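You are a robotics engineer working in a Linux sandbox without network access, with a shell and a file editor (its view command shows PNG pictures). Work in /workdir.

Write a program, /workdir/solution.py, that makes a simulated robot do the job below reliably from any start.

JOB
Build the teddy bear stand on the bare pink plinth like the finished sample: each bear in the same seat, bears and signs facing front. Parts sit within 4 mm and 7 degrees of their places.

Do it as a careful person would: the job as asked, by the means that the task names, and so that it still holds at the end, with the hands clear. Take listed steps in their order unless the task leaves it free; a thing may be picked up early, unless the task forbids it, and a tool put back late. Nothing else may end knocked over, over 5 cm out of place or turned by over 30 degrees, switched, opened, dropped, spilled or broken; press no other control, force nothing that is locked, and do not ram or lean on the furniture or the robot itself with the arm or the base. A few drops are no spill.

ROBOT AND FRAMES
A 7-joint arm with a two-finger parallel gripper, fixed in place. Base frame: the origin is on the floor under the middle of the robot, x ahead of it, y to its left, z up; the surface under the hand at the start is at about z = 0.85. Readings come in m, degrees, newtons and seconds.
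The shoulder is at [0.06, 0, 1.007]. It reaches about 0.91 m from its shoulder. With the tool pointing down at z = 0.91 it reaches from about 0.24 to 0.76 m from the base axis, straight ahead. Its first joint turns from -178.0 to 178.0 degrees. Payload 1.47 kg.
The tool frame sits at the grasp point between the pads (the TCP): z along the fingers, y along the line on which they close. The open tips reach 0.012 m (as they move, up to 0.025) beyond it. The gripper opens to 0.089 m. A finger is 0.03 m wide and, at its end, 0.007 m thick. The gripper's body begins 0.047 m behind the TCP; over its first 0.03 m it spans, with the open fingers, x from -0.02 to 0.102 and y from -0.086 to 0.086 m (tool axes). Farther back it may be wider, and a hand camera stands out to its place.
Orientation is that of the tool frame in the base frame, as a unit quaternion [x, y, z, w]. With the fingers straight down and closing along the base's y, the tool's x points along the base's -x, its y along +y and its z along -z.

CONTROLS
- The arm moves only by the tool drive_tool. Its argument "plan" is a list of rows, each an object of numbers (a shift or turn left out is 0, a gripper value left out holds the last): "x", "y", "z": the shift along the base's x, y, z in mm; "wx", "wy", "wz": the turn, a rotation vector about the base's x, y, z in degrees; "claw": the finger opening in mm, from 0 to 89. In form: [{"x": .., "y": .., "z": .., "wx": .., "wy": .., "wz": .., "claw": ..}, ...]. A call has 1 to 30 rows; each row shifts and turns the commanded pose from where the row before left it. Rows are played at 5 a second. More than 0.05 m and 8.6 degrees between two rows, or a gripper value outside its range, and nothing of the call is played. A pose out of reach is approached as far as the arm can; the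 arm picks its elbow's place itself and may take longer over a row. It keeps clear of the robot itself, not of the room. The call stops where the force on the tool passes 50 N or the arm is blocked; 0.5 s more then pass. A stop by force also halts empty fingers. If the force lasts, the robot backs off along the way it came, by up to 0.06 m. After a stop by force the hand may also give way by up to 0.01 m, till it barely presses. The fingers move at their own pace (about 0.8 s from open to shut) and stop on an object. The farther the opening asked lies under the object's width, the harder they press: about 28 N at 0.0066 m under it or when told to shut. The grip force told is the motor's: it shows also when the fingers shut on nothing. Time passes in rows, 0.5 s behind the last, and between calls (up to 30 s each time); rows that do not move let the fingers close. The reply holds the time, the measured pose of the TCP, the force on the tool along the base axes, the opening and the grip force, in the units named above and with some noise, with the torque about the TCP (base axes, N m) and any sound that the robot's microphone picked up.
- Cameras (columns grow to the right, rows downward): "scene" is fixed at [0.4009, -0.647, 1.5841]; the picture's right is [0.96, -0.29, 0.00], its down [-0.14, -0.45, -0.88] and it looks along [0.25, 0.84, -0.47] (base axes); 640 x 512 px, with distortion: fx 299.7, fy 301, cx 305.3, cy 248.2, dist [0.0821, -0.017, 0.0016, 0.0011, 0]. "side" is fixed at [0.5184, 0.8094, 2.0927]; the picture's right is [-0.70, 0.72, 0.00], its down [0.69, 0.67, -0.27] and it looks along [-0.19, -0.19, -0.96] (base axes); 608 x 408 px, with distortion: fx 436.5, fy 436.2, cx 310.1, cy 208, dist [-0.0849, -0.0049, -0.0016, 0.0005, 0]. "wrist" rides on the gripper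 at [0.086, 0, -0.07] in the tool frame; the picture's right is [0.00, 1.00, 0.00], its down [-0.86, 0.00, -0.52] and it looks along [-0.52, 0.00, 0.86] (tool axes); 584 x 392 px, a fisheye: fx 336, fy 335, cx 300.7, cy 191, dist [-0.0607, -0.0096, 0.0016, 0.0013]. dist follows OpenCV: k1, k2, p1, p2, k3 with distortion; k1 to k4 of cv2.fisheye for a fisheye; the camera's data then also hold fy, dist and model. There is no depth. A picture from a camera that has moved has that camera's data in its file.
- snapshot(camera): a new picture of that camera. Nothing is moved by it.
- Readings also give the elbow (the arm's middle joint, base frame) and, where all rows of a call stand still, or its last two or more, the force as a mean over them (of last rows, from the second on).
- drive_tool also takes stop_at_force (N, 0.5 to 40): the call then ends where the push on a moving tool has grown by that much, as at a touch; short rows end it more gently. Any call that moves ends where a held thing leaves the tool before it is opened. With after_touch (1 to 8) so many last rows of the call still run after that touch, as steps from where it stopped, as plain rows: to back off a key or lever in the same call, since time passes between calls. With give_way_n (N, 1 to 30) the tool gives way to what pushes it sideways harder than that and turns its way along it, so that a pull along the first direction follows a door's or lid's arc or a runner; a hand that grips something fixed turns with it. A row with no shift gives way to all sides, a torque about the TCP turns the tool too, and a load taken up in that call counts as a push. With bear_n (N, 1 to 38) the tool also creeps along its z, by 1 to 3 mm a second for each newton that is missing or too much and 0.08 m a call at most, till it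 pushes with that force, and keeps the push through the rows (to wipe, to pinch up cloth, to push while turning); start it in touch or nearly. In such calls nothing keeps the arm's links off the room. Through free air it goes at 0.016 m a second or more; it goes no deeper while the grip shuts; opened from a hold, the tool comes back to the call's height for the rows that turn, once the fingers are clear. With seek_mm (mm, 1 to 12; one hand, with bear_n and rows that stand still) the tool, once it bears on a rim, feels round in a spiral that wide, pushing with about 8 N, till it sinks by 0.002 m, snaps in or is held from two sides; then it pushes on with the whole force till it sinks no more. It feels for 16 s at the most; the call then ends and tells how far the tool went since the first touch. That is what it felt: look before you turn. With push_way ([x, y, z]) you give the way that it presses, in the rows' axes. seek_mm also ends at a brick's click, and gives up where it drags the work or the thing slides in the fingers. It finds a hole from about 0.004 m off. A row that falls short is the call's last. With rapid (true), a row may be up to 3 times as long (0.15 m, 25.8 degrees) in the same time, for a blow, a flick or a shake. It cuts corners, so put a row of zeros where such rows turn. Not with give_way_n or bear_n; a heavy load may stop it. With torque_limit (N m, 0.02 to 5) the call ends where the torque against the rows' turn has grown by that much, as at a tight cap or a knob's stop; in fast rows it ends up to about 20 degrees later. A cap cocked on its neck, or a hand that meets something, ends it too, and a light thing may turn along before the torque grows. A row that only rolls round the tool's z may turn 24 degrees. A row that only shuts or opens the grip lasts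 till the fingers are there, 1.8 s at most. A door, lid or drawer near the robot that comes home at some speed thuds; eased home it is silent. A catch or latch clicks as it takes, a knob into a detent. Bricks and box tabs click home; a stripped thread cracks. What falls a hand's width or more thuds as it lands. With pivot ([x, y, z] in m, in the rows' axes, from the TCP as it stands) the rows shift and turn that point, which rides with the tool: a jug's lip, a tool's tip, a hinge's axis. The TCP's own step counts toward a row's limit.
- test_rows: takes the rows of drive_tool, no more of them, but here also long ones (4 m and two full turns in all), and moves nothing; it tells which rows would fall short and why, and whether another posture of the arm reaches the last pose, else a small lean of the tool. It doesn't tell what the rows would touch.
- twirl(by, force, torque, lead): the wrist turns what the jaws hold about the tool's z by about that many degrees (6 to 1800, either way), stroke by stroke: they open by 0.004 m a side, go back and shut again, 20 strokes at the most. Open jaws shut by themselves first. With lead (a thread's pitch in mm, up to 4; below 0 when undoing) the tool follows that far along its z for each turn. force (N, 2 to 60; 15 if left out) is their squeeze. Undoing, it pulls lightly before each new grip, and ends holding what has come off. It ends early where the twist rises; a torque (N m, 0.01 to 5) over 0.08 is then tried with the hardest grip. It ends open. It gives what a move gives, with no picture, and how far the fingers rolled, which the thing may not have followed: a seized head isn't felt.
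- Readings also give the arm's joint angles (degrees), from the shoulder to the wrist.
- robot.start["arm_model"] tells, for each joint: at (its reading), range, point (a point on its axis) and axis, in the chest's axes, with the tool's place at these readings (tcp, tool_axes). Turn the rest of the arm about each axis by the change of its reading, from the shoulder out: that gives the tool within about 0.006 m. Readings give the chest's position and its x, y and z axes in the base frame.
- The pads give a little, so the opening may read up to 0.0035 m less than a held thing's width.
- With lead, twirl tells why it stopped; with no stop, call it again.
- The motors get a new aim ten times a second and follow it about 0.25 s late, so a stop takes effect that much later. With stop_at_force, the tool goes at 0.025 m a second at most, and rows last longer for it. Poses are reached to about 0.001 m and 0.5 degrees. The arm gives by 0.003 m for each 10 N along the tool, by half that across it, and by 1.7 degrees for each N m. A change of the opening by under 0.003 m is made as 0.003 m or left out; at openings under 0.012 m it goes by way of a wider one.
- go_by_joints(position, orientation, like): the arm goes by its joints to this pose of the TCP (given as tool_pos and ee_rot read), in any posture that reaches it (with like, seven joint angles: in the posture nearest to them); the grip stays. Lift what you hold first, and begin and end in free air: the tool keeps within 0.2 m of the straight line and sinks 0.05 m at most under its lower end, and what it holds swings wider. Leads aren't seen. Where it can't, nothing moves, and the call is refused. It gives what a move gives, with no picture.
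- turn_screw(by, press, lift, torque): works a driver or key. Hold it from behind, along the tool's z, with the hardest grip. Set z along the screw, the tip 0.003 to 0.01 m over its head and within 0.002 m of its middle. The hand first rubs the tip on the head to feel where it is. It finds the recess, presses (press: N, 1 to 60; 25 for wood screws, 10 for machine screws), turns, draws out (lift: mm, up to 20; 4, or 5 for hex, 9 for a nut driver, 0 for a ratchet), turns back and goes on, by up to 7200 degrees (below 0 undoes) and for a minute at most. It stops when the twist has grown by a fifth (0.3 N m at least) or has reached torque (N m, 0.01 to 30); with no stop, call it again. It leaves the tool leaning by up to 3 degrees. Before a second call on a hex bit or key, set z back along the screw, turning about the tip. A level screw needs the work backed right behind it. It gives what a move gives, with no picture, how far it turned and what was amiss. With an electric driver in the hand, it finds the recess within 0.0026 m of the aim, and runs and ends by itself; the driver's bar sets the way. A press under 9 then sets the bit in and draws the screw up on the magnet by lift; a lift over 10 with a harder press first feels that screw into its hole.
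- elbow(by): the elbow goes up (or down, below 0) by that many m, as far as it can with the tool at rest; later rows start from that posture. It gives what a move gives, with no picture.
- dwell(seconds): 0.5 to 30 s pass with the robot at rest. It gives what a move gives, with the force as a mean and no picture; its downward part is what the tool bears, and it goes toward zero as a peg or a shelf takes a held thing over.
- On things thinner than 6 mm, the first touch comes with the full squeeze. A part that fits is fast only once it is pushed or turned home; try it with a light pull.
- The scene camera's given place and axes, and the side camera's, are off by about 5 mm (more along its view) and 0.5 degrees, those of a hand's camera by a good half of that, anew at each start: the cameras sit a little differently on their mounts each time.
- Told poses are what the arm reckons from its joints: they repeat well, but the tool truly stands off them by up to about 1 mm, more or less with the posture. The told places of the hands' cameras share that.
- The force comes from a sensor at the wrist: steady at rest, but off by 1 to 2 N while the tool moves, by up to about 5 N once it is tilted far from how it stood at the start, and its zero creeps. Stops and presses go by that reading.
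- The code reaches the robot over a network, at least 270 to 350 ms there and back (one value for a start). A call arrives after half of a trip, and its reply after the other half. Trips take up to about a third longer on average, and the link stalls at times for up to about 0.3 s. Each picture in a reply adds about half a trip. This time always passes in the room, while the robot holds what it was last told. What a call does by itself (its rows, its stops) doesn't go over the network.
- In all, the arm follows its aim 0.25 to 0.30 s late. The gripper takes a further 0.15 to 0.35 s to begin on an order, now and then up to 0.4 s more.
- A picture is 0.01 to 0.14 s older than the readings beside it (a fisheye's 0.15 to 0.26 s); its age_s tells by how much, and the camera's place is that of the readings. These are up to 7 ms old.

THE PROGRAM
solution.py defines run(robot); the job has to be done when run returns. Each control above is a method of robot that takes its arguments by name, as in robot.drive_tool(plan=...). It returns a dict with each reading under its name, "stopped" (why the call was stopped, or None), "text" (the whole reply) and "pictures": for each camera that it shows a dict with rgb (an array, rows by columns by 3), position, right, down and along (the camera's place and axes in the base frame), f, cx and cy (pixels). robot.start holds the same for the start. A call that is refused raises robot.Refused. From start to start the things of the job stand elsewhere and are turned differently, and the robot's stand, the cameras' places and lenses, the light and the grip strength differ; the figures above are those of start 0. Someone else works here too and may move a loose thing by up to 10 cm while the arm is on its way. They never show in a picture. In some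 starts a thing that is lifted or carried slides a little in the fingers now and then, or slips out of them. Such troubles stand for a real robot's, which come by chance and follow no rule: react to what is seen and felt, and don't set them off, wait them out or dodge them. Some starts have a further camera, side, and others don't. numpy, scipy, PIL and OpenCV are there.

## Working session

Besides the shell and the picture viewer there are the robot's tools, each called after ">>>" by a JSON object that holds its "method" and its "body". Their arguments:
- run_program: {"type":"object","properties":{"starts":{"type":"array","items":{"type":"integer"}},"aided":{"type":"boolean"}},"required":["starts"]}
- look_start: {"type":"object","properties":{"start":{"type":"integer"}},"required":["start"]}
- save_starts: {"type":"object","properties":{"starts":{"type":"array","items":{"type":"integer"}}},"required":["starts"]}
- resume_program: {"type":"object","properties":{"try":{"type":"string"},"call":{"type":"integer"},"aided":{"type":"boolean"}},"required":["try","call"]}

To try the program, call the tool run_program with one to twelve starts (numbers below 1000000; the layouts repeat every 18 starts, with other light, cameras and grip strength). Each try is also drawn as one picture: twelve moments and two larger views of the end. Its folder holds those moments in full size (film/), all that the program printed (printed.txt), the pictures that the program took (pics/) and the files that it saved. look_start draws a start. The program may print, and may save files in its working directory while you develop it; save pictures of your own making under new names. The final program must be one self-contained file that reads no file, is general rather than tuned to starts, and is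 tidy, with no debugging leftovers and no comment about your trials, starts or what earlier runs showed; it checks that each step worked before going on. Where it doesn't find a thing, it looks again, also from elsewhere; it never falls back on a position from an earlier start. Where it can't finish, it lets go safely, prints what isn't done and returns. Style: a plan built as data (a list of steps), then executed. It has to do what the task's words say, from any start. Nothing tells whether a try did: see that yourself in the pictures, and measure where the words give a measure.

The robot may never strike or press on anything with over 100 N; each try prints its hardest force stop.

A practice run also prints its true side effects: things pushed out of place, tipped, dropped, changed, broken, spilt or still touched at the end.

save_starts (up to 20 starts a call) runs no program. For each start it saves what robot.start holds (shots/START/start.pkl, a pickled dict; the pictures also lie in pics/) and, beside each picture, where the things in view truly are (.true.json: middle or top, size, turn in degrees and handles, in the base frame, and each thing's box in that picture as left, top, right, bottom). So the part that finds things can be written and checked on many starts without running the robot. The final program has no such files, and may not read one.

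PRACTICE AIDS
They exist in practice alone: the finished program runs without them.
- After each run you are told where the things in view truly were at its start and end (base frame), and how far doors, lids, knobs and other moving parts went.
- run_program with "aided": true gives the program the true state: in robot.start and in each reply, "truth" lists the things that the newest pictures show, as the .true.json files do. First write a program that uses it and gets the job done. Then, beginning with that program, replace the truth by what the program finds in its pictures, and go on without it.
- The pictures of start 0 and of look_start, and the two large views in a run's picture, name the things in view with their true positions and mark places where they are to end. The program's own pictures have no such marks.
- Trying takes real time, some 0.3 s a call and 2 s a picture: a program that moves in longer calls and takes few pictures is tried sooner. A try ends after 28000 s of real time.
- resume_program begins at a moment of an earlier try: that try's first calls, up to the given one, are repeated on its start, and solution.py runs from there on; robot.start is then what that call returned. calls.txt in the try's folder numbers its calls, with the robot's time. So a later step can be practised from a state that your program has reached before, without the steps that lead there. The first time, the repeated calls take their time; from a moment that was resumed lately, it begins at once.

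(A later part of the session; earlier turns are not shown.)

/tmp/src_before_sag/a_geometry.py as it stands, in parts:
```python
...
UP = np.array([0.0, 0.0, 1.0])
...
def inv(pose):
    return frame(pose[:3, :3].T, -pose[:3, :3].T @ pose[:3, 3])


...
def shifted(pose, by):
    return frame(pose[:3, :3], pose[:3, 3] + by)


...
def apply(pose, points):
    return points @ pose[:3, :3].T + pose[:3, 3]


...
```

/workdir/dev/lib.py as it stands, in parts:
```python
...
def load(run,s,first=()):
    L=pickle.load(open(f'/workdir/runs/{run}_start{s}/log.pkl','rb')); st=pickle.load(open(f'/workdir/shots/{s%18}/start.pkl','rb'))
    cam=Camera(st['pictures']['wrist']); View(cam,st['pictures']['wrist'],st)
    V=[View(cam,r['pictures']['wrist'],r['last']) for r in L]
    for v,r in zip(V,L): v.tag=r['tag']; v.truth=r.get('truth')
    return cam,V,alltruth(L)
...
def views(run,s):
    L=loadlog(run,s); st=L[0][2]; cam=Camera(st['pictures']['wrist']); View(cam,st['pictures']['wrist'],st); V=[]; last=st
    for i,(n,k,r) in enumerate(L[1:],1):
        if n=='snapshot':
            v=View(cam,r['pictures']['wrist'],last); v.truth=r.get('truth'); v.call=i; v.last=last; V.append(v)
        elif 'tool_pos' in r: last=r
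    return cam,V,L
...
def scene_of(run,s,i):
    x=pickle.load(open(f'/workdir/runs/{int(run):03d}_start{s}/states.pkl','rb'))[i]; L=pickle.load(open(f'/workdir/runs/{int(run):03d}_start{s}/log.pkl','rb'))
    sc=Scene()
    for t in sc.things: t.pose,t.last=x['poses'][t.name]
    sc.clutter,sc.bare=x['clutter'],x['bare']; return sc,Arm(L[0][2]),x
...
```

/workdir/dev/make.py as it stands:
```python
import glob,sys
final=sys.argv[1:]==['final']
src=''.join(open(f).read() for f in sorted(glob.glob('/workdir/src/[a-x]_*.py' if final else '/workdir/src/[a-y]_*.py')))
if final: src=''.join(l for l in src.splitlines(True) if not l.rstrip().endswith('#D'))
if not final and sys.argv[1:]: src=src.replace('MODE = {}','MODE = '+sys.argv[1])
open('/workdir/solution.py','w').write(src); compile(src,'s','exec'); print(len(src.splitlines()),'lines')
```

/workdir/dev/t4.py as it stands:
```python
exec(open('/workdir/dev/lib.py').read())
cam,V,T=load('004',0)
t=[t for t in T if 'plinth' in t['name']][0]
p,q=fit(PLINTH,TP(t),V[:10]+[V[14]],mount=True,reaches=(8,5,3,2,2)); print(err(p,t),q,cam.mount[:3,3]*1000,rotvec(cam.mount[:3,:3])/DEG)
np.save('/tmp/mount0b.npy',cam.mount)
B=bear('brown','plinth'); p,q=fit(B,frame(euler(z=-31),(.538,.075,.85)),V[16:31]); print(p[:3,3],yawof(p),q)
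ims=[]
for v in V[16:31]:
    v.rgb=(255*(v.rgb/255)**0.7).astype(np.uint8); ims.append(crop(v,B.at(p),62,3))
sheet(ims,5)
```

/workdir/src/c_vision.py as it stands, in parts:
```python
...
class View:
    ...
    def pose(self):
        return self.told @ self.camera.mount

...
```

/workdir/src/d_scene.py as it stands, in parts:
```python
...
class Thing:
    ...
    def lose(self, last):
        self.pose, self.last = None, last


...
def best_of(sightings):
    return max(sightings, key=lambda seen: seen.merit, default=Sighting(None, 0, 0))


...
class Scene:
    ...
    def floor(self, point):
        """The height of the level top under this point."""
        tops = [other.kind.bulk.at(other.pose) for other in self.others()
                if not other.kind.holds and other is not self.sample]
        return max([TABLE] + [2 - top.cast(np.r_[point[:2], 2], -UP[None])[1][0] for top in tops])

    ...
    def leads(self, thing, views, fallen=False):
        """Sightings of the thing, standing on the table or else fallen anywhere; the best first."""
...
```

```bash
cd /workdir && sed -n 1,360p src/f_builder.py
```

```text
# ---------------------------------------------------------------- moving and looking

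@dataclass(eq=False)
class Hold:
    thing: Thing
    grip: Grip
    origin: np.ndarray  # where the part was taken from
    seat: np.ndarray  # its pose in the tool frame, as it was taken or last slid
    pose: np.ndarray  # the same, as the pictures since then refine it
    first: View  # a picture of it in that seat
    views: list = field(default_factory=list)

    FIRM = np.array([1.5 * MM, 0.5 * MM, 0.3 * MM, 0.3 * DEG, 0.3 * DEG, 0.4 * DEG])

    def pads(self, view):
        return view.tool @ frame(origin=(0, 0, fingertip(self.grip.width) - PAD))

    def refine(self, view):
        """Fits the part to this picture and to the last two that have another background."""
        self.views = [old for old in self.views if gap(old.tool, view.tool)[0] > 8 * MM][-2:] + [view]
        views = [old.beside(view) for old in self.views]
        pose, _ = fit(self.thing.kind.shape, view.tool @ self.seat, views, self.FIRM, self.pads(view))
        self.pose = inv(view.tool) @ pose

    def unchanged(self, view):
        """Whether the edges within the part are where the first picture has them."""
        inside = self.first.silhouette(self.thing.kind.shape.at(self.first.tool @ self.pose), 4 * MM) & self.first.open
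        grain = self.first.grain() * inside[..., None]
        fits = cv2.matchTemplate(np.pad(view.grain(), ((8, 8), (8, 8), (0, 0))), grain, cv2.TM_CCORR)
        print('    same', np.array(np.unravel_index(fits.argmax(), fits.shape)) - 8, round(float(fits.max() / ((grain ** 2).sum() + 1e-9)), 2), end=' ')  #D
        return fits[7:10, 7:10].max() >= max(fits.max(), 0.3 * (grain ** 2).sum())

    def reseat(self, view):
        """Finds the part anew after a slide: it may have sunk or swung, and a round head may have turned."""
        kind, pose, (_, across, _, middle) = self.thing.kind, view.tool @ self.pose, self.pads(view)[:3].T
        about = frame(np.array([unit(np.cross(across, UP)), across, UP]).T, middle)
        slack = np.array([1 * MM, 1 * MM, 3 * MM, 1 * DEG, 2 * DEG, (0.5 if kind.sunk else 5) * DEG])

        def worth(seen):
            return seen.merit - np.dot(gap(seen.pose, pose), [3, 0.004])
        sightings = []
        for drop in np.r_[0:9:3, 9:45:5] * MM:
            poses = [pivoted(shifted(pose, -drop * UP), middle, angle * DEG * across) for angle in (0, -8, 8, -16, 16)]
            guess = max(poses, key=lambda guess: match(kind.shape, [guess], [view])[1] - 0.01 * gap(guess, pose)[1])
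            sightings.append(judge(kind, guess, [view], slack, about=trued(about)))
        self.pose = self.seat = inv(view.tool) @ max(sightings, key=worth).pose
        self.first, self.views = view, []
        print('SLID %.2f %.2f' % (max(sightings, key=worth).colour, max(sightings, key=worth).outline), end=' ')  #D


class Mover:
    """Drives the arm and the fingers."""
    SAFE = TABLE + 0.28  # for the TCP over everything

    def __init__(self, robot):
        self.robot, self.reading, self.tool = robot, robot.start, tool_pose(robot.start)
        self.arm, self.scene, self.held = Arm(robot.start), Scene(), None

    def room(self, *but):
        return Room(self.arm, self.scene, *but, self.held and self.held.thing)

    def follow(self, poses, step=0.045, claw=None, **guard):
        """Drives the tool through the poses and rests there. Gives why it was stopped, or None."""
        rows, last = [], self.tool
        for pose in poses:
            shift, turn = pose[:3, 3] - last[:3, 3], rotvec(pose[:3, :3] @ last[:3, :3].T) / DEG
            count = int(np.ceil(max(np.linalg.norm(shift) / step, np.linalg.norm(turn) / 8) - 1e-3))
            rows += [dict(zip(('x', 'y', 'z', 'wx', 'wy', 'wz'), np.round(np.r_[shift / MM, turn] / count, 3)))
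                     for _ in range(count)]
            last = pose if count else last
        rows.append({'x': 0})
        if claw is not None:
            rows = [{**row, 'claw': claw / MM} for row in rows]
        for batch in np.array_split(rows, (len(rows) + 29) // 30):
            self.reading = self.robot.drive_tool(plan=list(batch), **guard)
            if self.reading['stopped']:
                break
        reached = tool_pose(self.reading)
        distance, angle = gap(reached, last)
        self.tool = trued(last) if distance < 1.5 * MM and angle < 1 and not self.reading['stopped'] else reached
        return self.reading['stopped'] or ('the arm fell short' if distance > 6 * MM or angle > 3 else None)

    def move(self, poses, **options):
        stopped = self.follow(poses, **options)
        if stopped:
            raise Trouble(stopped)

    def claw(self, opening):
        self.reading = self.robot.drive_tool(plan=[{'claw': opening / MM}])

    def holding(self):
        return self.held is not None and self.reading['opening'] > 1.5 * MM

    def check_grip(self):
        if not self.holding() or self.reading['opening'] < self.held.grip.width / 2:
            raise Trouble(f'the {self.held.thing.name} has slipped')

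    def body(self):
        hand = PALM + fingers(self.reading['opening'])
        return hand + self.held.thing.kind.bulk.at(self.held.pose) if self.held else hand

    def go(self, pose, **options):
        """Takes the hand to the pose by a clear route, a low one if it holds a part."""
        room, body = self.room(), self.body()
        way = room.route(self.tool, pose, body)
        self.move(room.sag(way, body) if self.held else way, **options)

    def above(self, pose):
        """A pose within reach high over this one; if need be the hand leans less there."""
        lean = unit(np.cross(pose[:3, 2], -UP)) * np.arccos(min(1, -pose[2, 2]))
        highs = (self.arm.raised(pivoted(pose, pose[:3, 3], share * lean), self.SAFE) for share in (0, 0.3, 0.6, 1))
        return next((high for high in highs if high is not None), shifted(pose, (self.SAFE - pose[2, 3]) * UP))

    def rise(self):
        if self.tool[2, 3] < self.SAFE - 0.015:
            try:
                self.go(self.above(self.tool))
            except Trouble:
                self.follow([shifted(self.tool, (self.SAFE - self.tool[2, 3]) * UP)], stop_at_force=10)

    def jump(self, pose):
        """Goes to the pose by the joints, with the elbow up. Gives whether the robot found a way."""
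        joints = self.arm.joints(pose)
        if joints is None:
            return False
        try:
            self.reading = self.robot.go_by_joints(position=list(pose[:3, 3]), like=list(joints / DEG),
                                                   orientation=list(Rotation.from_matrix(pose[:3, :3]).as_quat()))
        except self.robot.Refused:
            print('    refused', pose[:3, 3].round(3), (joints / DEG).round(), self.reading['joint angles'])  #D
            return False
        self.tool = tool_pose(self.reading)
        if self.reading['stopped']:
            raise Trouble(self.reading['stopped'])
        self.follow([])
        return True

    def fly(self, pose):
        """Takes the hand to a pose high over everything; if need be by way of one halfway there."""
        self.rise()
        bearing = np.clip((self.arm.polar(self.tool)[0] + self.arm.polar(pose)[0]) / 2, -80 * DEG, 80 * DEG)
        halfway = frame(hand_axes(bearing / DEG, 0), self.arm.point(bearing, 0.4, self.SAFE + 0.05))
        if not (self.jump(pose) or (self.jump(halfway) and self.jump(pose))):
            raise Trouble('the arm cannot get there')


class Lookout(Mover):
    """Keeps the scene up to date with the wrist camera."""
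    SETTLED = np.array([1.5 * MM, 1.5 * MM, 0.5 * MM, 0.1 * DEG, 0.1 * DEG, 0.5 * DEG])

    def __init__(self, robot):
        super().__init__(robot)
        self.camera = Camera(robot.start['pictures']['wrist'])
        self.survey = []  # the overviews from before the work begins

    def look(self):
        view = View(self.camera, self.robot.snapshot(camera='wrist')['pictures']['wrist'], self.reading)
        self.tool = shifted(view.tool, 0.6 * (self.tool - view.tool)[:3, 3])
        return view

    def look_at(self, target, ways):
        """Pictures of the target from high up, as near as can be to each (distance, turn from its bearing, slant)."""
        bearing, views = self.arm.polar(frame(origin=target))[0] / DEG, []
        aim = apply(self.camera.seat, np.array([0, -0.08, 1.0])) - self.camera.seat[:3, 3]
        options = lattice(np.arange(-0.08, 0.25, 0.04), np.arange(-60, 61, 15), np.arange(-36, 60, 6))
        for way in ways:
            for distance, turn, slant in way + options[np.argsort(np.linalg.norm(options / [0.08, 30, 15], axis=1))]:
                axes = hand_axes(bearing + turn, slant + 27)
                pose = frame(axes, target - axes @ (self.camera.seat[:3, 3] + distance * aim))
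                if pose[2, 3] > self.SAFE - 0.01 and self.arm.reaches(pose):
                    with contextlib.suppress(Trouble):
                        self.fly(pose)
                        views.append(self.look())
                    break
        return views

    def look_round(self, target):
        return self.look_at(target, [(0.36, -70, -28), (0.36, 0, 32), (0.36, 70, -28)])

    def sweep(self, bearings):
        """Pictures of the table at these bearings, by turns of its near and of its far part."""
        ways = itertools.cycle([(0.58, (0.46, 0, 20)), (0.68, (0.42, 0, -3))])
        return [view for bearing, (radius, way) in zip(bearings, ways)
                for view in self.look_at(self.arm.point(bearing * DEG, radius, TABLE), [way])]

    def look_over_table(self):
        return self.sweep(self.bearing + np.arange(-60, 61, 15))

    @property
    def bearing(self):
        return self.arm.polar(frame(origin=self.scene.plinth.middle))[0] / DEG

    def find_plinth(self):
        """Finds the plinth, and from it how the camera sits on its mount."""
        plinth, first = self.scene.plinth, self.arm.polar(self.tool)[0] / DEG
        View(self.camera, self.robot.start['pictures']['wrist'], self.robot.start)
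        self.claw(0.089)
        for aside in (0, 30, -30, 60, -60, 90, -90, 120, -120):
            seen = best_of(self.scene.leads(plinth, self.sweep([np.clip(first + aside, -120, 120)])))
            if seen.colour < 0.3:
                continue
            views = self.look_at(seen.pose[:3, 3], [(0.38, -80, -20), (0.38, 0, 0), (0.38, 80, -20)])
            seen = sight(PLINTH, turns(seen.pose, range(0, 360, 10)), views, 0.03) if views else best_of([])
            if seen.colour > 0.4:
                pose, outline = fit(PLINTH.shape, seen.pose, views, reaches=(10, 6, 4, 3, 2, 2), mount=True)
                print('plinth', pose[:3, 3], outline, self.camera.mount[:3, 3] / MM)  #D
                if outline > 0.65:
                    plinth.pose, self.survey = pose, views
                    return
                self.camera.mount = np.eye(4)
        raise Trouble('the plinth was not found')

    def study_sample(self, point):
        """Which bear has which seat and which sign which socket, if the sample stands near this point; else None."""
        pose, views = frame(origin=(*point[:2], TABLE)), []
        for way in ((0.42, 0, 35), (0.42, 35, 25), (0.42, -35, 45)):
            views += self.look_at(pose[:3, 3] + 0.08 * UP, [way])
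            seen = sight(SAMPLE, turns(pose, range(0, 360, 20)), views, 0.15) if views else best_of([])
            if seen.likely:
                pose = seen.pose
                seated, lead = read_sample(pose, views, BEARS, SEATS)
                posted, sign_lead = read_sample(pose, views, SIGNS, SIGN_SOCKETS)
                print('sample', [n[:3] for n in seated + posted], np.round([lead, sign_lead, seen.colour, seen.outline], 2))  #D
                if min(lead, sign_lead) > 0.25:
                    self.scene.sample.pose = pose
                    self.survey += views
                    return seated, posted
        return None

    def find_sample(self):
        for aside in (0, 55, -55, 90, -90):
            if aside:
                far = self.arm.point(np.clip(self.bearing + aside, -120, 120) * DEG, 0.85, TABLE)
                self.survey += self.look_at(far, [(0.55, 0, 40)])
            for point in blobs('plinth', TABLE + SAMPLE.patch[0], SAMPLE.patch[1], self.survey)[:3]:
                layout = np.linalg.norm(point - self.scene.plinth.middle) > 0.18 and self.study_sample(point)
                if layout:
                    return layout
        raise Trouble('the sample could not be read')

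    def take_stock(self):
        """Finds all things and maps the table. Gives the sample's bears and signs."""
        self.find_plinth()
        self.survey += self.look_over_table()
        layout = self.find_sample()
        things = sorted(self.scene.things, key=lambda thing: (bool(thing.kind.grips), -thing.kind.middle[2]))
        for sure in (True, False):
            for thing in things:
                if thing.pose is None:
                    leads = self.scene.leads(thing, self.survey)
                    seen = best_of(leads) if sure else self.follow_up(thing, leads, self.survey, fallen=False)
                    thing.lose(self.scene.plinth.pose)
                    thing.met = seen.certain if sure else seen.likely
                    if thing.met:
                        thing.pose = thing.first = seen.pose
        self.scene.carve(self.survey)
        return layout

    def follow_up(self, thing, leads, views, fallen):
        """The best sighting after a closer look at the doubtful leads. The new pictures are added to the views."""
        sightings = []
        for seen in leads[:3]:
            if seen.merit + 0.2 < best_of(sightings).merit:
                break
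            if not seen.certain:
                point = apply(seen.pose, thing.kind.patch[0] * UP)
                close = self.look_round(point)
                views += close
                again = self.scene.examine(thing, point, close, fallen)
                seen = best_of([seen, again]) if again.outline > 0.3 and gap(seen.pose, again.pose)[0] < 0.01 else again
            sightings.append(seen)
            if seen.certain:
                break
        return best_of(sightings)

    def search(self, thing, views):
        """Looks for a lost thing in these pictures, then round its last place, then over the whole table."""
        seen = best_of([])
        for more in (list, lambda: self.look_round(thing.middle), self.look_over_table):
            views = views + more()
            if views:
                leads = self.scene.leads(thing, views, fallen=bool(thing.kind.grips))
                seen = best_of([seen, self.follow_up(thing, leads, views, fallen=bool(thing.kind.grips))])
            if seen.good:
                break
        thing.searches += 1
        if seen.likely:
            thing.pose, thing.met, thing.searches = seen.pose, True, 0
            self.scene.clutter = self.scene.clutter[thing.kind.bulk.at(seen.pose).distance(self.scene.clutter) > 0.015]
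            print('    found', thing.name, round(seen.colour, 2), round(seen.outline, 2), self.robot.off(thing, seen.pose))  #D

    def check(self, thing, views):
        """Whether the pictures show the thing about where it was; if so, it is there from now on."""
        kind, hiding, standing = thing.kind, self.scene.hiding(thing, thing.pose), upright(thing.pose)
        sides, about = 2 if kind.lettered else kind.sides, frame(origin=thing.middle)
        seen = judge(kind, thing.pose, views, RESTING if standing else LYING, hiding, about)
        poses = turns(thing.pose, range(0, 360 // sides, 15) if standing else (0, -10, 10))
        moved = sight(kind, poses, views, 0.015 if kind.holds else kind.shape.half[0, 0], hiding)
        if moved.merit > seen.merit + 0.05:
            seen = moved
            seen.pose = min(kind.alike(seen.pose, sides), key=lambda pose: gap(pose, thing.pose)[1])
        print('    check', thing.name, round(seen.colour, 2), round(seen.outline, 2), 'moved %.1f mm %.1f deg' % tuple(np.array(gap(seen.pose, thing.pose)) * [1000, 1]), self.robot.off(thing, seen.pose))  #D
        unmoved = np.less(gap(seen.pose, thing.pose), (2 * MM, 3)).all() and seen.possible
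        if seen.likely or unmoved:
            thing.pose = seen.pose
        return seen.likely or unmoved

    def check_plinth(self, views):
        """Whether the pictures show the plinth where it was; if clearly so, its pose is taken from them."""
        plinth = self.scene.plinth
        hiding = self.scene.hiding(plinth, plinth.pose)
        if self.held:
            carried = self.held.thing.kind.shape.at(self.tool @ self.held.pose).blank()
            hiding = hiding + carried if hiding else carried
        pose, outline = fit(PLINTH.shape, plinth.pose, views, self.SETTLED, hiding=hiding, reaches=(4, 3, 2, 2))
        print('    plinth', round(outline, 2), ((pose - plinth.pose)[:3, 3] / MM).round(1), round(gap(pose, plinth.pose)[1], 2))  #D
        if outline > 0.7:
            self.scene.move_plinth(pose)
        return outline > 0.45

    def refind_plinth(self, views):
        """Looks for the plinth round its last place."""
        plinth = self.scene.plinth
        seen = sight(PLINTH, turns(plinth.pose, range(-90, 91, 10)), views, 0.12)
        pose, outline = fit(PLINTH.shape, seen.pose, views, hiding=self.scene.hiding(plinth, seen.pose))
        print('    plinth again', round(seen.colour, 2), round(outline, 2), gap(pose, plinth.pose))  #D
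        if outline > 0.55:
            self.scene.move_plinth(pose)

    def look_held(self):
        """A picture, from which it is also taken how the part sits in the fingers."""
        self.check_grip()
        held, view = self.held, self.look()
        if not held.unchanged(view):
            held.reseat(view)
        held.refine(view)
        change = inv(held.pads(view)) @ view.tool @ held.pose @ held.grip.pose @ inv(view.tool) @ held.pads(view)  #D
        print((change[:3, 3] / MM).round(1), (rotvec(change[:3, :3]) / DEG).round(1), self.robot.off(held.thing, view.tool @ held.pose))  #D
        return view

    def missed(self, thing, views):
        """Whether the pictures have a good view of the thing's place and do not show it there."""
        seeing = [view for view in best_views(thing.middle, views) if self.scene.exposed(thing, view) > 0.4]
        return len(seeing) > 1 and not self.check(thing, seeing)


# ---------------------------------------------------------------- the job

@dataclass
class Step:
    part: str
    place: np.ndarray  # on the plinth
    needs: tuple = ()  # the parts that bear it
    after: tuple = ()  # the parts that it would be in the way of


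def make_plan(seated, posted):
    """The steps from the ground up, given the sample's bears seat by seat and its signs socket by socket."""
    def frame_step(name, **order):
        return Step(name, FRAME[name][1], **order)
```

```bash
cd /workdir && sed -n 360,720p src/f_builder.py
```

```text
        return Step(name, FRAME[name][1], **order)
    middle_tier = ('long step', *seated[3:5])
    return [
        frame_step('left post'),
        frame_step('right post'),
        frame_step('long step', needs=('left post', 'right post')),
        *(Step(bear, seat, after=('long step',)) for bear, seat in zip(seated[:3], SEATS[:3])),
        *(Step(bear, seat, needs=('long step',), after=seated[:3]) for bear, seat in zip(seated[3:5], SEATS[3:5])),
        frame_step('tall post', after=middle_tier),
        frame_step('square step', needs=('tall post',), after=middle_tier),
        *(Step(sign, socket) for sign, socket in zip(posted, SIGN_SOCKETS)),
        Step(seated[5], SEATS[5], needs=('square step',)),
    ]


class Builder(Lookout):
    """Works through the plan."""
    TRIES, SEARCHES = 12, 4  # for each part
    ROOMY = [(6 * MM, False), (3 * MM, False), (3 * MM, True)]  # room round the hand, and whether any grip will do
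    TIGHT = [(0.5 * MM, False), (0.5 * MM, True)]
    CLOSE, HOME = (2.8 * MM, 4.5), (4 * MM, 7)  # how far a part may be seen off its place: loose, and felt to go home
    HOPS = [radius * MM * euler(z=angle)[0] for radius, count in ((0, 3), (0.9, 5), (1.8, 8), (2.8, 10))
            for angle in np.arange(count) * 360 / count]  # where to try a part that meets the rim of its hole

    def __init__(self, robot):
        super().__init__(robot)
        self.plan, self.tries = [], collections.Counter()
        self.stuck = None  # the step for which other parts are being moved aside
        self.taken = collections.defaultdict(list)  # for each part, the tool's poses in which it was to be taken

    # ---- one part

    def pick(self, thing, grip):
        take = thing.pose @ grip.pose
        opening, _ = self.room(thing).spread(grip, [take, backed(take, 0.025)])
        self.fly(self.above(backed(take, APPROACH)))
        view = self.look()
        if view.shows(thing.middle) and not self.check(thing, [view]):
            raise Trouble(f'the {thing.name} is not where it was')
        self.go(backed(thing.pose @ grip.pose, APPROACH), claw=opening)
        if not self.check(thing, [self.look()]) or gap(thing.pose @ grip.pose, take)[1] > 12:
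            raise Trouble(f'the {thing.name} is not as it was')
        take = thing.pose @ grip.pose
        self.move([backed(take, APPROACH - 0.005)])
        self.move([take], step=0.005, stop_at_force=8)
        if not self.check(thing, [self.look()]) or np.greater(gap(thing.pose @ grip.pose, take), (4 * MM, 8)).any():
            raise Trouble(f'the {thing.name} has moved')
        self.move([thing.pose @ grip.pose], step=0.005, stop_at_force=8)
        self.claw(0)
        print('    grip', self.reading['opening'], round(grip.width, 4), self.reading['grasp_force'], self.reading['ft_force'])  #D
        width = self.reading['opening']
        if width < MM or abs(width - grip.width) > (5 if upright(thing.pose) else 9) * MM:
            self.claw(opening)
            raise Trouble(f'the fingers did not close on the {thing.name} as they should')
        self.held = Hold(thing, grip, thing.pose, inv(grip.pose), inv(grip.pose), self.look())
        thing.lose(thing.pose)
        self.move([shifted(self.tool, thing.kind.lift if upright(thing.last) else 6 * MM * UP)], step=0.012)
        self.check_grip()

    def hover(self, pose):
        """Carries the held part to over this pose, high enough for one that has slid down, and looks at it there."""
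        low = shifted(pose, self.held.thing.kind.lift) @ inv(self.held.pose)
        high = shifted(low, 0.02 * UP)
        self.go(high if self.arm.reaches(high) and self.room().clearance(self.body(), [high]) > 3 * MM else low)
        return self.look_held()

    def line_up(self, place, height):
        """Brings the held part to this height over its place, guided by the camera; gives the tool's pose for it."""
        held, plinth = self.held, self.scene.plinth
        skew = min(1, 0.5 * MM / held.thing.kind.bulk.half[0, 0] / DEG) if held.thing.kind.sunk else 2
        for looks in range(5):
            part, goal = self.tool @ held.pose, shifted(plinth.pose @ place, height * UP)
            distance, angle = gap(part, goal)
            tool = goal @ inv(held.pose) if angle > skew else shifted(self.tool, (goal - part)[:3, 3])
            if (np.greater(gap(held.pose, inv(held.grip.pose)), (4 * MM, 4)).any()
                    and self.room().room_for(held.grip, [shifted(tool, -height * UP), tool]) < 0.5 * MM):
                raise Trouble(f'the {held.thing.name} has slid too far in the fingers')
            if looks == 4 or (looks and distance < 2.5 * MM and angle < skew):
                return shifted(self.tool, (goal - part)[:3, 3])
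            if distance > 2.5 * MM or angle > skew:
                self.move([shifted(tool, max(0, part[2, 3] - goal[2, 3]) * UP), tool], step=0.005, stop_at_force=8)
            self.check_plinth([self.look_held()])

    def lower(self, over, height, force):
        """Lowers the held part from this pose till it is borne; gives how much higher that is than expected."""
        self.follow([over, shifted(over, -(height + 8 * MM) * UP)], step=0.003, stop_at_force=force)
        high = self.tool[2, 3] - over[2, 3] + height
        print('    seated', round(high / MM, 1), self.reading['ft_force'])  #D
        self.check_grip()
        if not self.reading['stopped'] and high < -7 * MM:
            raise Trouble(f'nothing bears the {self.held.thing.name}')
        return high

    def put(self, place):
        """Sets the held part at this place on the plinth."""
        thing, plinth = self.held.thing, self.scene.plinth
        sunk = thing.kind.sunk
        if not self.check_plinth([self.hover(plinth.pose @ place)]):
            self.refind_plinth(self.look_at(plinth.middle, [(0.4, 0, 0)]) or [self.look()])
            self.hover(plinth.pose @ place)
        self.line_up(place, sunk + HOVER)
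        height = sunk + 3 * MM
        for aside in self.HOPS if sunk else self.HOPS[:2]:
            high = self.lower(shifted(self.line_up(place, height), aside), height, 6 if sunk else 4)
            if high < max(sunk / 2, 5 * MM):
                self.let_go(plinth.pose @ place)
                return
            self.move([shifted(self.tool, max(height - high, 3 * MM) * UP)])
        raise Trouble(f'the {thing.name} did not go home')

    def set_down(self, pose):
        """Sets the held part at this pose on the table or in the holder."""
        lift = self.held.thing.kind.lift
        self.hover(pose)
        self.move([shifted(pose, lift) @ inv(self.held.pose)], step=0.005, stop_at_force=8)
        self.look_held()
        over = shifted(pose, lift) @ inv(self.held.pose)
        for aside in self.HOPS[:8]:
            self.move([over], step=0.012)
            if self.lower(shifted(over, aside), lift[2], 4) < 8 * MM:
                self.let_go(pose)
                return
        raise Trouble(f'something is under the {self.held.thing.name}')

    def let_go(self, pose):
        """Leaves the held part where it is borne, and checks that it stands at this pose."""
        thing, ways = self.held.thing, [shifted(self.tool, 0.045 * UP), backed(self.tool, 0.045)]
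        self.claw(self.room().spread(self.held.grip, [self.tool, ways[0]])[0])
        self.held, thing.pose = None, pose
        rooms = [self.room().clearance(self.body(), self.arm.sweep(self.tool, away)) for away in ways]
        back = self.tool[2, 2] > -np.cos(45 * DEG) and rooms[1] > rooms[0] - MM and self.arm.reaches(ways[1])
        self.move([ways[int(back)]], step=0.02)
        if not self.check(thing, [self.look()]):
            raise Trouble(f'the {thing.name} is not seen where it was put')

    def do(self, move):
        self.taken[move.thing.name].append(move.thing.pose @ move.grip.pose)
        self.pick(move.thing, move.grip)
        self.leave(move.place)

    def leave(self, pose):
        if self.scene.on_plinth(pose[:3, 3]) and upright(pose):
            self.put(inv(self.scene.plinth.pose) @ pose)
        else:
            self.set_down(pose)

    def parking(self):
        """A place for the held part: where it came from, else the nearest that is free."""
        room, kind, part = self.room(), self.held.thing.kind, self.tool @ self.held.pose
        places = [place for lie in [np.eye(4), kind.rest_like(part)] for place in room.free_places(kind, lie)]
        places.sort(key=lambda place: np.dot(gap(place, part), [500, 1]))
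        for place in [self.held.origin] * (not self.scene.on_plinth(self.held.origin[:3, 3])) + places:
            if room.room_for(self.held.grip, [place @ inv(self.held.pose)]) > MM:
                return place
        raise Trouble('there is no free place')

    def free_hand(self):
        """Sets down whatever the fingers still hold, and takes the hand up."""
        if self.held:
            self.claw(0)
        if self.holding():
            with contextlib.suppress(Trouble):
                self.move([shifted(self.tool, self.held.thing.kind.lift)], step=0.012)
                self.set_down(self.parking())
        if self.holding():
            self.follow([shifted(self.tool, (TABLE - self.tool[2, 3]) * UP)], step=0.004, stop_at_force=4)
            self.claw(min(self.reading['opening'] + 0.012, 0.089))
        if self.held:
            self.held.thing.lose(self.tool @ self.held.pose)
            self.held = None
        self.follow([shifted(self.tool, 0.03 * UP)], step=0.012)
        self.rise()
        self.claw(0.089)

    # ---- what comes next

    def goal(self, step):
        return self.scene.plinth.pose @ step.place

    def in_place(self, step):
        thing = self.scene.parts[step.part]
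        limits, places = self.HOME if thing.kind.sunk else self.CLOSE, thing.kind.alike(self.goal(step))
        return thing.pose is not None and any(np.less(gap(thing.pose, place), limits).all() for place in places)

    def bearers(self):
        """The parts that are known to be in place because they bear others that are."""
        names = set()
        for step in reversed(self.plan):
            if step.part in names or self.in_place(step):
                names.update(step.needs)
        return names

    def open_steps(self):
        return [step for step in self.plan if step.part not in self.bearers() and not self.in_place(step)]

    def given_up(self):
        return {name for name, part in self.scene.parts.items()
                if self.tries[name] >= self.TRIES or part.searches >= self.SEARCHES}

    def ready(self, step):
        """Whether what bears the part is in place, and nothing else lies where it is to go."""
        waiting = {other.part for other in self.open_steps()}
        place = self.scene.parts[step.part].kind.bulk.at(self.goal(step))
        others = [self.scene.parts[name] for name in waiting - {step.part}]
        return waiting.isdisjoint(step.needs) and all(
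            place.distance(apply(other.pose, other.kind.skin)).min() > 0 for other in others if other.pose is not None)

    def due(self, patient):
        """The steps that may come next, in the plan's order."""
        steps = {step.part: step for step in self.open_steps() if step.part not in self.given_up()}
        return [step for step in steps.values() if self.ready(step) and not (patient and steps.keys() & step.after)]

    def astray(self):
        """The steps whose parts are on the plinth but not in their places, from the top down."""
        heights = {thing.name: thing.middle[2] for thing in self.scene.others() if self.scene.on_plinth(thing.middle)}
        steps = [step for step in self.open_steps() if step.part in heights.keys() - self.given_up()]
        return sorted(steps, key=lambda step: -heights[step.part])

    def stations(self, step, room):
        """Where the part may go next, and on from there: its place, upright somewhere else, somewhere as it lies."""
        thing, place = self.scene.parts[step.part], self.goal(step)
        kind, ready = thing.kind, self.ready(step)
        if ready and (upright(thing.pose) or kind.lettered):
            yield kind.alike(place), []
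        standing = kind.alike(place, 4) * ready if kind.lettered else room.free_places(kind, np.eye(4))
        yield standing, kind.alike(place) if ready and upright(thing.pose) else []
        if standing and kind.holds and not upright(thing.pose):
            yield room.free_places(kind, kind.rest_like(thing.pose)), standing

    def move_for(self, step, least, anyhow, without=()):
        """A move with this much room round the hand that takes the part to its place or nearer to that; or None."""
        thing = self.scene.parts[step.part]
        if thing.pose is None:
            self.search(thing, [])
        if thing.pose is None or (anyhow and (upright(thing.pose) or not thing.kind.holds)):
            return None
        room, kind = self.room(thing, *without), thing.kind
        ways = [grip for grip in (kind.makeshifts if anyhow else kind.grips_at)(thing.pose)
                if room.room_to_take(kind, grip, thing.pose) > least]
        for places, goals in self.stations(step, room) if ways else ():
            if places and not (anyhow and upright(places[0])):
                if move := room.choose(thing, ways, places, goals, least, self.taken[step.part]):
                    return move
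        print('    no grip', thing.name, least, anyhow, len(ways))  #D
        return None

    def first_move(self, steps, levels, without=()):
        """The first move for any of the steps, level by level."""
        moves = (self.move_for(step, *level, without) for level, step in itertools.product(levels, steps))
        return next(filter(None, moves), None)

    def blockers(self, step):
        """As few other parts as have to go for there to be a move for this step; none if that would not help."""
        thing, fixed = self.scene.parts[step.part], self.bearers() | {step.part, *step.needs}

        def distance(part):
            return min(np.linalg.norm(part.middle - end) for end in (thing.middle, self.goal(step)[:3, 3]))
        parts = [part for name, part in self.scene.parts.items()
                 if name not in fixed and part.pose is not None and upright(part.pose) and distance(part) < 0.25]
        if not self.first_move([step], self.ROOMY[1:], parts):
            return []
        for part in sorted(parts, key=distance, reverse=True):
            fewer = [other for other in parts if other is not part]
            parts = fewer if self.first_move([step], self.ROOMY[1:], fewer) else parts
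        return parts

    def make_room(self, steps):
        """A move that sets a part aside which is in the way of one of the steps; or None."""
        for step in (step for step in steps if self.scene.parts[step.part].pose is not None):
            for part in self.blockers(step):
                room, kind = self.room(part), part.kind
                places = [part.first] if kind.lettered else room.free_places(kind, np.eye(4))
                places = [place for place in places if place is not None and gap(place, part.pose)[0] > 0.08]
                if move := room.choose(part, kind.grips, places, [], 2 * MM, self.taken[part.name]):
                    self.stuck = step
                    self.tries[step.part] += 1
                    self.tries[part.name] -= 1
                    print('make room for', step.part)  #D
                    return move
        return None

    def next_move(self):
        """The first due move with room to spare; else a neighbour's, one with less room, or one that makes room."""
        astray, first, due, parts = self.astray(), self.due(patient=True), self.due(patient=False), self.scene.parts
        stuck = [step for step in astray + due if step is self.stuck][:1]
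        near = [step for step in due
                if any(np.linalg.norm(parts[step.part].middle - parts[other.part].middle) < 0.18 for other in first)]
        return (self.first_move(astray, self.ROOMY + self.TIGHT)
                or self.first_move(stuck, self.ROOMY) or self.make_room(stuck)
                or self.first_move(first, self.ROOMY) or self.first_move(near, self.ROOMY[1:] + self.TIGHT)
                or self.make_room(astray + first) or self.first_move(due, self.ROOMY[1:] + self.TIGHT))

    # ---- the whole

    def audit(self, point):
        """Looks round this point, checks the parts near it, and searches for what is lost."""
        views = self.look_round(point)
        if views and np.linalg.norm(self.scene.plinth.middle - point) < 0.2 and not self.check_plinth(views):
            self.refind_plinth(views)
        spared = self.bearers() | self.given_up()
        parts = [part for name, part in self.scene.parts.items() if name not in spared]
        lost = [part for part in parts if part.pose is None]
        missed = [part for part in parts
                  if part not in lost and np.linalg.norm(part.middle - point) < 0.2 and self.missed(part, views)]
        for part in missed:
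            part.lose(part.pose)
        for part in lost + missed:
            if part in missed:
                part.pose = part.last
                if not self.scene.taken(part, part.pose) and not self.missed(part, views):
                    continue
                part.lose(part.last)
            self.search(part, views if np.linalg.norm(part.middle - point) < 0.12 else [])

    def work(self):
        """Makes the moves that can be made; looks round after any trouble, and where a part came off the stand."""
        while move := self.next_move():
            print(move.thing.name, self.reading['clock'])  #D
            self.tries[move.thing.name] += 1
            origin = move.thing.middle
            try:
                self.do(move)
                if self.scene.on_plinth(origin):
                    self.audit(origin)
            except (Trouble, self.robot.Refused) as trouble:
                print(f'{move.thing.name}: {trouble}')
                self.free_hand()
                self.audit(move.thing.middle)

    def run(self):
        try:
            self.plan = make_plan(*self.take_stock())
            for _ in range(4):
                self.work()
                print('final look', self.reading['clock'])  #D
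                for step in self.due(patient=False):
                    self.audit(self.scene.parts[step.part].middle)
                self.audit(self.scene.plinth.middle + 0.06 * UP)
                if not self.due(patient=False) and not self.astray():
                    break
        except Exception as trouble:  # whatever ends the work, the hand has to let go safely
            import traceback; traceback.print_exc(file=sys.stdout)  #D
            print(f'Stopped: {trouble}')
            self.free_hand()
        missing = [step.part for step in self.open_steps()] if self.plan else list(self.scene.parts)
        print(f'Not in place: {", ".join(missing)}.' if missing else 'The stand is built.')


def run(robot):
    return debug_run(robot)  #D
    Builder(robot).run()
```

```bash
cd /workdir && cat src/b_models.py; cat /tmp/t4.py
```

```text
# ---------------------------------------------------------------- the hand, in the tool frame

PALM = (box('', (4, 0, -62), (25, 51, 15)) + box('', (-5, 0, -114), (47, 50, 37)) + box('', (0, 0, -220), (44, 44, 70))
        + box('', (93, 0, -82), (21, 16, 20)) + box('', (60, 0, -110), (30, 6, 24)))
PAD = 15 * MM  # from a pad's middle to its sides and to its tip


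def fingertip(opening):
    """How far the finger tips reach beyond the TCP."""
    return np.sqrt(0.055 ** 2 - (opening / 2 - 0.009) ** 2) - 0.0299


def fingers(opening):
    inner, tip = opening / 2 / MM, fingertip(opening) / MM
    return joined(box('', (0, side * (inner + thick / 2), tip - (a + b) / 2), (wide / 2, thick / 2, (b - a) / 2))
                  for a, b, wide, thick in ((0, 20, 31, 8), (20, 44, 33, 15), (44, 58, 34, 28), (58, 100, 18, 43))
                  for side in (-1, 1))


def hand_axes(side, lean):
    """The hand pointing down, its camera towards that heading and its fingers leaning that way."""
    return euler(180, -lean, side)


# ---------------------------------------------------------------- the kit
# Millimetres, from the middle of each thing's foot; its front is towards -y.

@dataclass(eq=False)
class Grip:
    pose: np.ndarray  # of the TCP, in the part's frame
    width: float
    cost: float


QUARTERS, LEANS = (0, 90, 180, 270), range(-48, 65, 8)
HOVER = 0.015  # how far a part is lifted clear of what bore it


def grips(shape, ways, lie=np.eye(4), sound=lambda points: True):
    """Grips from (pads' middle, camera's side, lean, cost), each centred on what lies between the pads."""
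    skin, found = apply(lie, shape.skin(2 * MM)), []
    for middle, side, lean, cost in ways:
        pose = frame(hand_axes(side, lean), np.array(middle) * MM)
        points = apply(inv(pose), skin)
        between = points[(np.abs(points[:, 0]) < PAD) & (points[:, 2] < PAD) & (points[:, 2] > -2 * PAD)]
        if len(between) and (width := np.ptp(between[:, 1])) < 0.076 and sound(between):
            pose = pose @ frame(origin=(0, between[:, 1].min() + width / 2, PAD - fingertip(width)))
            if PALM.distance(apply(inv(pose), skin)).min() > 4 * MM:
                found.append(Grip(inv(lie) @ pose, width, cost))
    return found


def opposed(points):
    """Whether the pads would meet these points opposite each other, and not with their rims on a slope."""
    x, y, z = points.T
    inner = y[(np.abs(x) < PAD - 4 * MM) & (z < PAD - 4 * MM)]
    across = points[y > y.max() - 1.5 * MM].mean(0) - points[y < y.min() + 1.5 * MM].mean(0)
    return len(inner) > 0 and np.ptp(inner) > np.ptp(y) - 3.5 * MM and unit(across)[1] > np.cos(22 * DEG)


def pad_height(lean):
    """The least height of the pads' middle over a level top, in mm."""
    return 2 + 15 * np.cos(lean * DEG) + 15.5 * abs(np.sin(lean * DEG))


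@dataclass(eq=False)
class Kind:
    shape: Shape  # its first piece has its main paint
    bulk: Shape  # the boxes that others keep clear of
    sides: int  # how many turns about z leave it the same
    patch: tuple  # height and size of the patch of main paint that gives it away
    foot: float = 0  # its height over the table as it is laid out
    sunk: float = 0  # how far it goes into or over what bears it
    grips: list = field(default_factory=list)
    holds: tuple = ()  # the heights at which it can be taken when it has fallen over
    lettered: bool = False
    crisp: float = 0.38  # the least share of its outline that a picture of it shows

    @property
    def lift(self):
        return (self.sunk + HOVER) * UP

    def skin(self):
        return self.shape.skin() if self.holds else self.bulk.skin(max(4 * MM, self.bulk.half[:, 2].max() / 6))

    def core(self):
        """Its bulk without the peg that goes into another part."""
        return joined(self.bulk.part(i) for i, half in enumerate(self.bulk.half) if half.max() > 8 * MM)

    def middle(self):
        return self.skin.mean(0)

    def rests(self):
        """The poses in which it can lie on a level top, its middle over the origin. A step is alike either way up."""
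        if not self.holds:
            return [np.eye(4)]
        faces = ConvexHull(self.skin).equations
        ups, heights = -faces[:, :3], -faces @ np.r_[self.middle, 1]
        stable = (ups @ ups.T * heights - heights[:, None]).max(0) < 0.1 * MM
        rests = []
        for i in sorted(np.flatnonzero(stable & (heights < np.where(ups[:, 2] > 0.9, 0.07, 0.03))), key=heights.item):
            if all(alike[2, :3] @ ups[i] < np.cos(25 * DEG) for rest in rests for alike in self.alike(rest)):
                turn = Rotation.align_vectors([UP], [ups[i]])[0].as_matrix()
                rests.append(frame(turn, heights[i] * UP - turn @ self.middle))
        return rests

    def rest_like(self, pose):
        """The way of lying that is nearest to how it is tilted at this pose."""
        return max((lie for rest in self.rests for lie in self.alike(rest)), key=lambda lie: lie[2, :3] @ pose[2, :3])

    def alike(self, pose, sides=None):
        """The poses that leave it the same as this one."""
        return [pose @ spot(yaw=angle) for angle in range(0, 360, 360 // (sides or self.sides))]

    def ways_at(self, pose, heights, sides, leans, spares):
        """Ways to take it as it lies: at these of its heights, from these sides, this far over the lowest grip."""
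        floor, heading = apply(pose, self.skin)[:, 2].min() / MM, np.arctan2(pose[1, 2], pose[0, 2]) / DEG
        points = [apply(pose, height * MM * UP) / MM for height in heights]
        return dict.fromkeys(
            ((x, y, max(z, floor + pad_height(lean) + spare)), heading + side, lean, rank / 2 + spare / 8)
            for (rank, (x, y, z)), side, lean, spare in itertools.product(enumerate(points), sides, leans, spares))

    def grips_at(self, pose):
        """Its grips at this pose. If it has fallen over they go across it, as it lies and as it would lie flat."""
        if upright(pose) or not self.holds:
            return self.grips
        flat = self.rest_like(pose)
        return [grip for lie in [pose] + [flat] * int(flat[2, :3] @ pose[2, :3] < np.cos(6 * DEG))
                for grip in grips(self.shape, self.ways_at(lie, self.holds, (0, 180), LEANS, (0, 3)), lie)]

    def makeshifts(self, pose):
        """Further grips, from any side, that will do to get it out of a corner where it has fallen."""
        top, middle = self.skin[:, 2].max() / MM, self.middle[2] / MM
        heights = sorted(np.arange(12, top - 10, 12.5), key=lambda height: abs(height - middle))
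        ways = self.ways_at(pose, heights, range(0, 360, 30), (-24, 0, 24, 48), (0, 8))
        return grips(self.shape, ways, pose, opposed)


def upright(pose):
    return pose[2, 2] > np.cos(35 * DEG)


def hole(paint, x, y, z, width):
    return box(paint, (x, y, z), (width / 2, width / 2, 0.03))


def dot(paint, x, y, z, radius):
    return ball(paint, (x, y, z + 0.02), (radius, radius, 0.1))


def rod(paint, bottom, top, width):
    return box(paint, (0, 0, (bottom + top) / 2), (width / 2, width / 2, (top - bottom) / 2))


def slab(paint, length, width, height):
    """A flat block, known by its top alone."""
    return (box(paint, (0, 0, height - 0.05), (length / 2, width / 2, 0.05))
            + box('', (0, 0, height / 2 - 0.05), (length / 2, width / 2, height / 2 - 0.05)))


def post(height, foot):
    shape = (rod('red', 0.5, height - 11.5, 19.8) + rod('red', height - 12, height - 1.8, 12)
             + rod('red', height - 8, height, 8.4))
    bulk = rod('', 0, height - 11, 20) + rod('', height - 11, height, 12)
    ways = [((0, 0, height - down), side, lean, cost + max(0, lean - 24) / 40)
            for down, cost in ((25, 0), (13, 0.6)) for side in QUARTERS for lean in LEANS]
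    return Kind(shape, bulk, 4, (height / 2 * MM, 8 * MM), foot * MM, 18 * MM, grips(bulk, ways),
                (height - 28, height / 2, 25))


def step(length, marks, sides, offsets):
    shape = slab('white', length, 58, 12) + marks
    ways = [((x, 0, pad_height(lean)), side, lean, abs(x) / 40)
            for x in offsets for side in range(0, 360, 360 // sides) for lean in LEANS]
    return Kind(shape, shape.part(1), sides, (12 * MM, (12 + length / 9) * MM), 0, 11 * MM, grips(shape.part(1), ways),
                crisp=0.64)


def sign(plate, width, top):
    stick = rod('stick', 0.4, 116, 11.8)
    bulk = stick + box('', (0, 0, (top + 108) / 2), (width / 2, 2, (top - 108) / 2))
    ways = [((0, 0, top - 21), side, lean, max(lean, 0) / 30) for side in (0, 180) for lean in LEANS]
    return Kind(plate + stick, bulk, 1, (140 * MM, 10 * MM), 6 * MM, 18 * MM, grips(bulk, ways), (85, 65),
                lettered=True)


def bear(fur, heart):
    shape = (ball(fur, (0, 3.3, 51.8), (19.4, 15.7, 16.2), (-6,)) + ball(fur, (0, -10.6, 49), (7.1, 8, 4), (-21,))
             + ball(fur, (0, 6.8, 19.5), (20.3, 17, 19.5)) + ball(fur, (0, 9.5, 6.3), (20.1, 17.3, 4))
             + (ball(fur, (14.2, 4.8, 65.3), (7.1, 4.9, 7.7))
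                + ball(fur, (19.7, -2.7, 29.1), (7, 14.2, 7.6), (15, 9, -6))
                + ball(fur, (14.6, -10.2, 6.3), (9, 16.1, 6.8), (0, 0, 19))
                + ball(fur, (19.2, -21.5, 9.3), (8.5, 6.6, 10), (-14, 0, 18))
                + ball(heart, (3.1, -14.4, 27.5), (8.3, 6.1, 13.6), (0, 50))
                + ball('dark', (7.3, -11, 57.4), (1.9, 1.7, 1.9))).paired())
    bulk = box('', (0, 0, 19), (27, 27, 19)) + box('', (0, 1, 55), (21, 18, 18))
    ways = [((0, 4, 60), side, lean, 0 if side % 180 == 90 else 0.8) for side in range(0, 360, 45) for lean in LEANS]
    return Kind(shape, bulk, 1, (40 * MM, 14 * MM), grips=grips(shape, ways), holds=(56,))


def base(shape):
    return Kind(shape, shape.part(1), 1, (shape.centre[0, 2], 0.4 * shape.half[0, 0]))


PLINTH = base(slab('plinth', 270, 194, 26) + hole('socket', 0, 65.5, 26, 22) + dot('white', 0, -60, 26, 27)
              + (hole('socket', 85, 3.5, 26, 22) + hole('socket', 100, 71.5, 26, 14)
                 + dot('white', 80, -60, 26, 27)).paired())
HOLDER = base(slab('wood', 180, 96, 24) + hole('dark', 60, -28.6, 24, 22).paired())
SHORT_POST = post(74, 0)
FRAME = {
    'left post': (SHORT_POST, spot(-85, 3.5, 8)),
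    'right post': (SHORT_POST, spot(85, 3.5, 8)),
    'long step': (step(210, (hole('hole', 85, 0, 12, 14) + dot('rose', 38, 0, 12, 25.8)).paired(), 2, (0, -25, 25)),
                  spot(0, 3.5, 71)),
    'tall post': (post(129, 6), spot(0, 65.5, 8)),
    'square step': (step(58, hole('hole', 0, 0, 12, 14), 4, (0,)), spot(0, 65.5, 126)),
}
SIGNS = {
    'sale sign': sign(box('lemon', (0, 0, 141), (27, 2, 33.5)), 54, 174),
    'heart sign': sign(ball('red', (0, 0, 133), (14, 1.5, 20)) + box('red', (0, 0, 146), (33.5, 2, 6))
                       + box('red', (0, 0, 133), (15, 2, 15), (0, 45))
                       + (ball('red', (18.1, 0, 143.7), (16.8, 1.5, 19.8), (0, 18.6))
                          + ball('red', (12.1, 0, 128.1), (11.3, 1.5, 27.6), (0, 47.5))).paired(), 70, 161),
}
BEARS = {f'{fur} bear': bear(fur, heart) for fur, heart in (
    ('red', 'white'), ('yellow', 'brown'), ('purple', 'berry'),
    ('pink', 'berry'), ('white', 'red'), ('brown', 'berry'))}
SEATS = [spot(0, -59.4, 26), spot(-80, -59.4, 26), spot(80, -59.4, 26),
         spot(-38, 4.1, 83), spot(38, 4.1, 83), spot(0, 66.1, 138)]
SIGN_SOCKETS = [spot(100, 71.5, 8), spot(-100, 71.5, 8)]


def sample():
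    """The finished stand, with bears of no colour and without its signs."""
    seated = BEARS['red bear'].shape.blank()
    shape = joined([PLINTH.shape] + [kind.shape.at(place) for kind, place in FRAME.values()]
                   + [seated.at(seat) for seat in SEATS])
    bulk = (box('', (0, 0, 50), (135, 97, 50)) + box('', (0, 35, 128), (135, 62, 28))
            + box('', (0, 66, 184), (135, 30, 28)))
    return Kind(shape, bulk, 1, PLINTH.patch)


SAMPLE = sample()


exec(open('/workdir/dev/lib.py').read())
import io
for run,s,i0,ix,names in ((35,51,-3,None,['square step']),(35,75,None,(91,92,93),['long step'])):
    cam,V,L=views(run,s); S=pickle.load(open(f'/workdir/runs/{run:03d}_start{s}/states.pkl','rb'))
    if ix is None: ix=(142,143,144)
    i=max(k for k,x in enumerate(S) if x['call']<=V[ix[0]].call)
    for name in names:
      for up in (0,.026,.046):
        sc,arm,x=scene_of(run,s,i); cam.mount=x['mount']; th=sc.parts[name]; old=th.pose; th.lose(shifted(old,up*UP)); t=time.time()
        with contextlib.redirect_stdout(io.StringIO()): l=best_of(sc.leads(th,[V[k] for k in ix],fallen=True))
        print(name,up,l.colour,l.outline,l.outline and (l.pose-old)[:3,3]*1000,time.time()-t)
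```

```bash
cd /workdir && python dev/make.py && export OMP_NUM_THREADS=1 OPENBLAS_NUM_THREADS=1 && cat > /tmp/t5.py <<'EOF'
exec(open('/workdir/dev/lib.py').read())
import io
run,s=35,51
cam,V,L=views(run,s); S=pickle.load(open(f'/workdir/runs/{run:03d}_start{s}/states.pkl','rb'))
ix=(142,143,144)
i=max(k for k,x in enumerate(S) if x['call']<=V[ix[0]].call)
for up in (.026,):
    sc,arm,x=scene_of(run,s,i); cam.mount=x['mount']; th=sc.parts['square step']; old=th.pose; th.lose(shifted(old,up*UP)); t=time.time()
    print({k:(None if p.pose is None else (apply(inv(sc.plinth.pose),p.pose[:3,3])*1000).round()) for k,p in sc.parts.items()})
    print('old',old[:3,3], sc.floor(th.middle))
    l=best_of(sc.leads(th,[V[k] for k in ix],fallen=True))
    print(up,l.colour,l.outline,l.outline and apply(inv(sc.plinth.pose),l.pose[:3,3])*1000,time.time()-t)
EOF
python /tmp/t5.py 2>&1 | tail -40
```

```text
2077 lines
{'left post': array([-85.,   4.,   8.]), 'right post': array([85.,  4.,  8.]), 'long step': array([-0.,  4., 71.]), 'tall post': array([ 1., 67.,  8.]), 'square step': None, 'sale sign': array([100.,  72.,   8.]), 'heart sign': array([-100.,   72.,    8.]), 'red bear': array([-80., -59.,  26.]), 'yellow bear': array([ -0., -60.,  26.]), 'purple bear': array([ 81., -59.,  26.]), 'pink bear': array([-38.,   4.,  83.]), 'white bear': array([38.,  4., 83.]), 'brown bear': array([457., -67.,  -1.])}
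old [0.327 0.459 0.976] 0.8757527447433691
    perched 0.31 0.25 False
    square step [0.327 0.459 1.014] 0.35 0.19 0
    perched 0.31 0.24 False
    square step [0.327 0.459 0.885] 0.13 0.27 0
    perched 0.31 0.24 False
    square step [0.327 0.459 0.877] 0 0 0
    square step [0.327 0.459 0.92 ] 0.04 0.35 35
    perched 0.31 0.24 False
    square step [0.327 0.459 0.888] 0.15 0.27 0
    perched 0.27 0.23 False
    square step [0.309 0.484 0.92 ] 0.42 0.52 36
    perched 0.13 0 False
    square step [0.286 0.461 0.888] 0.17 0.33 29
    perched 0.14 0.07 False
    square step [0.281 0.465 0.877] 0.14 0.28 30
    perched 0.3 0.42 False
    square step [0.286 0.415 0.934] 0 0 0
    square step [0.249 0.479 0.977] 0 0 0
    square step [0.235 0.489 0.945] 0.67 0.76 24
0.026 0.6698740644318197 0.75916445 [-83.183   2.148  65.018] 14.602418184280396
```

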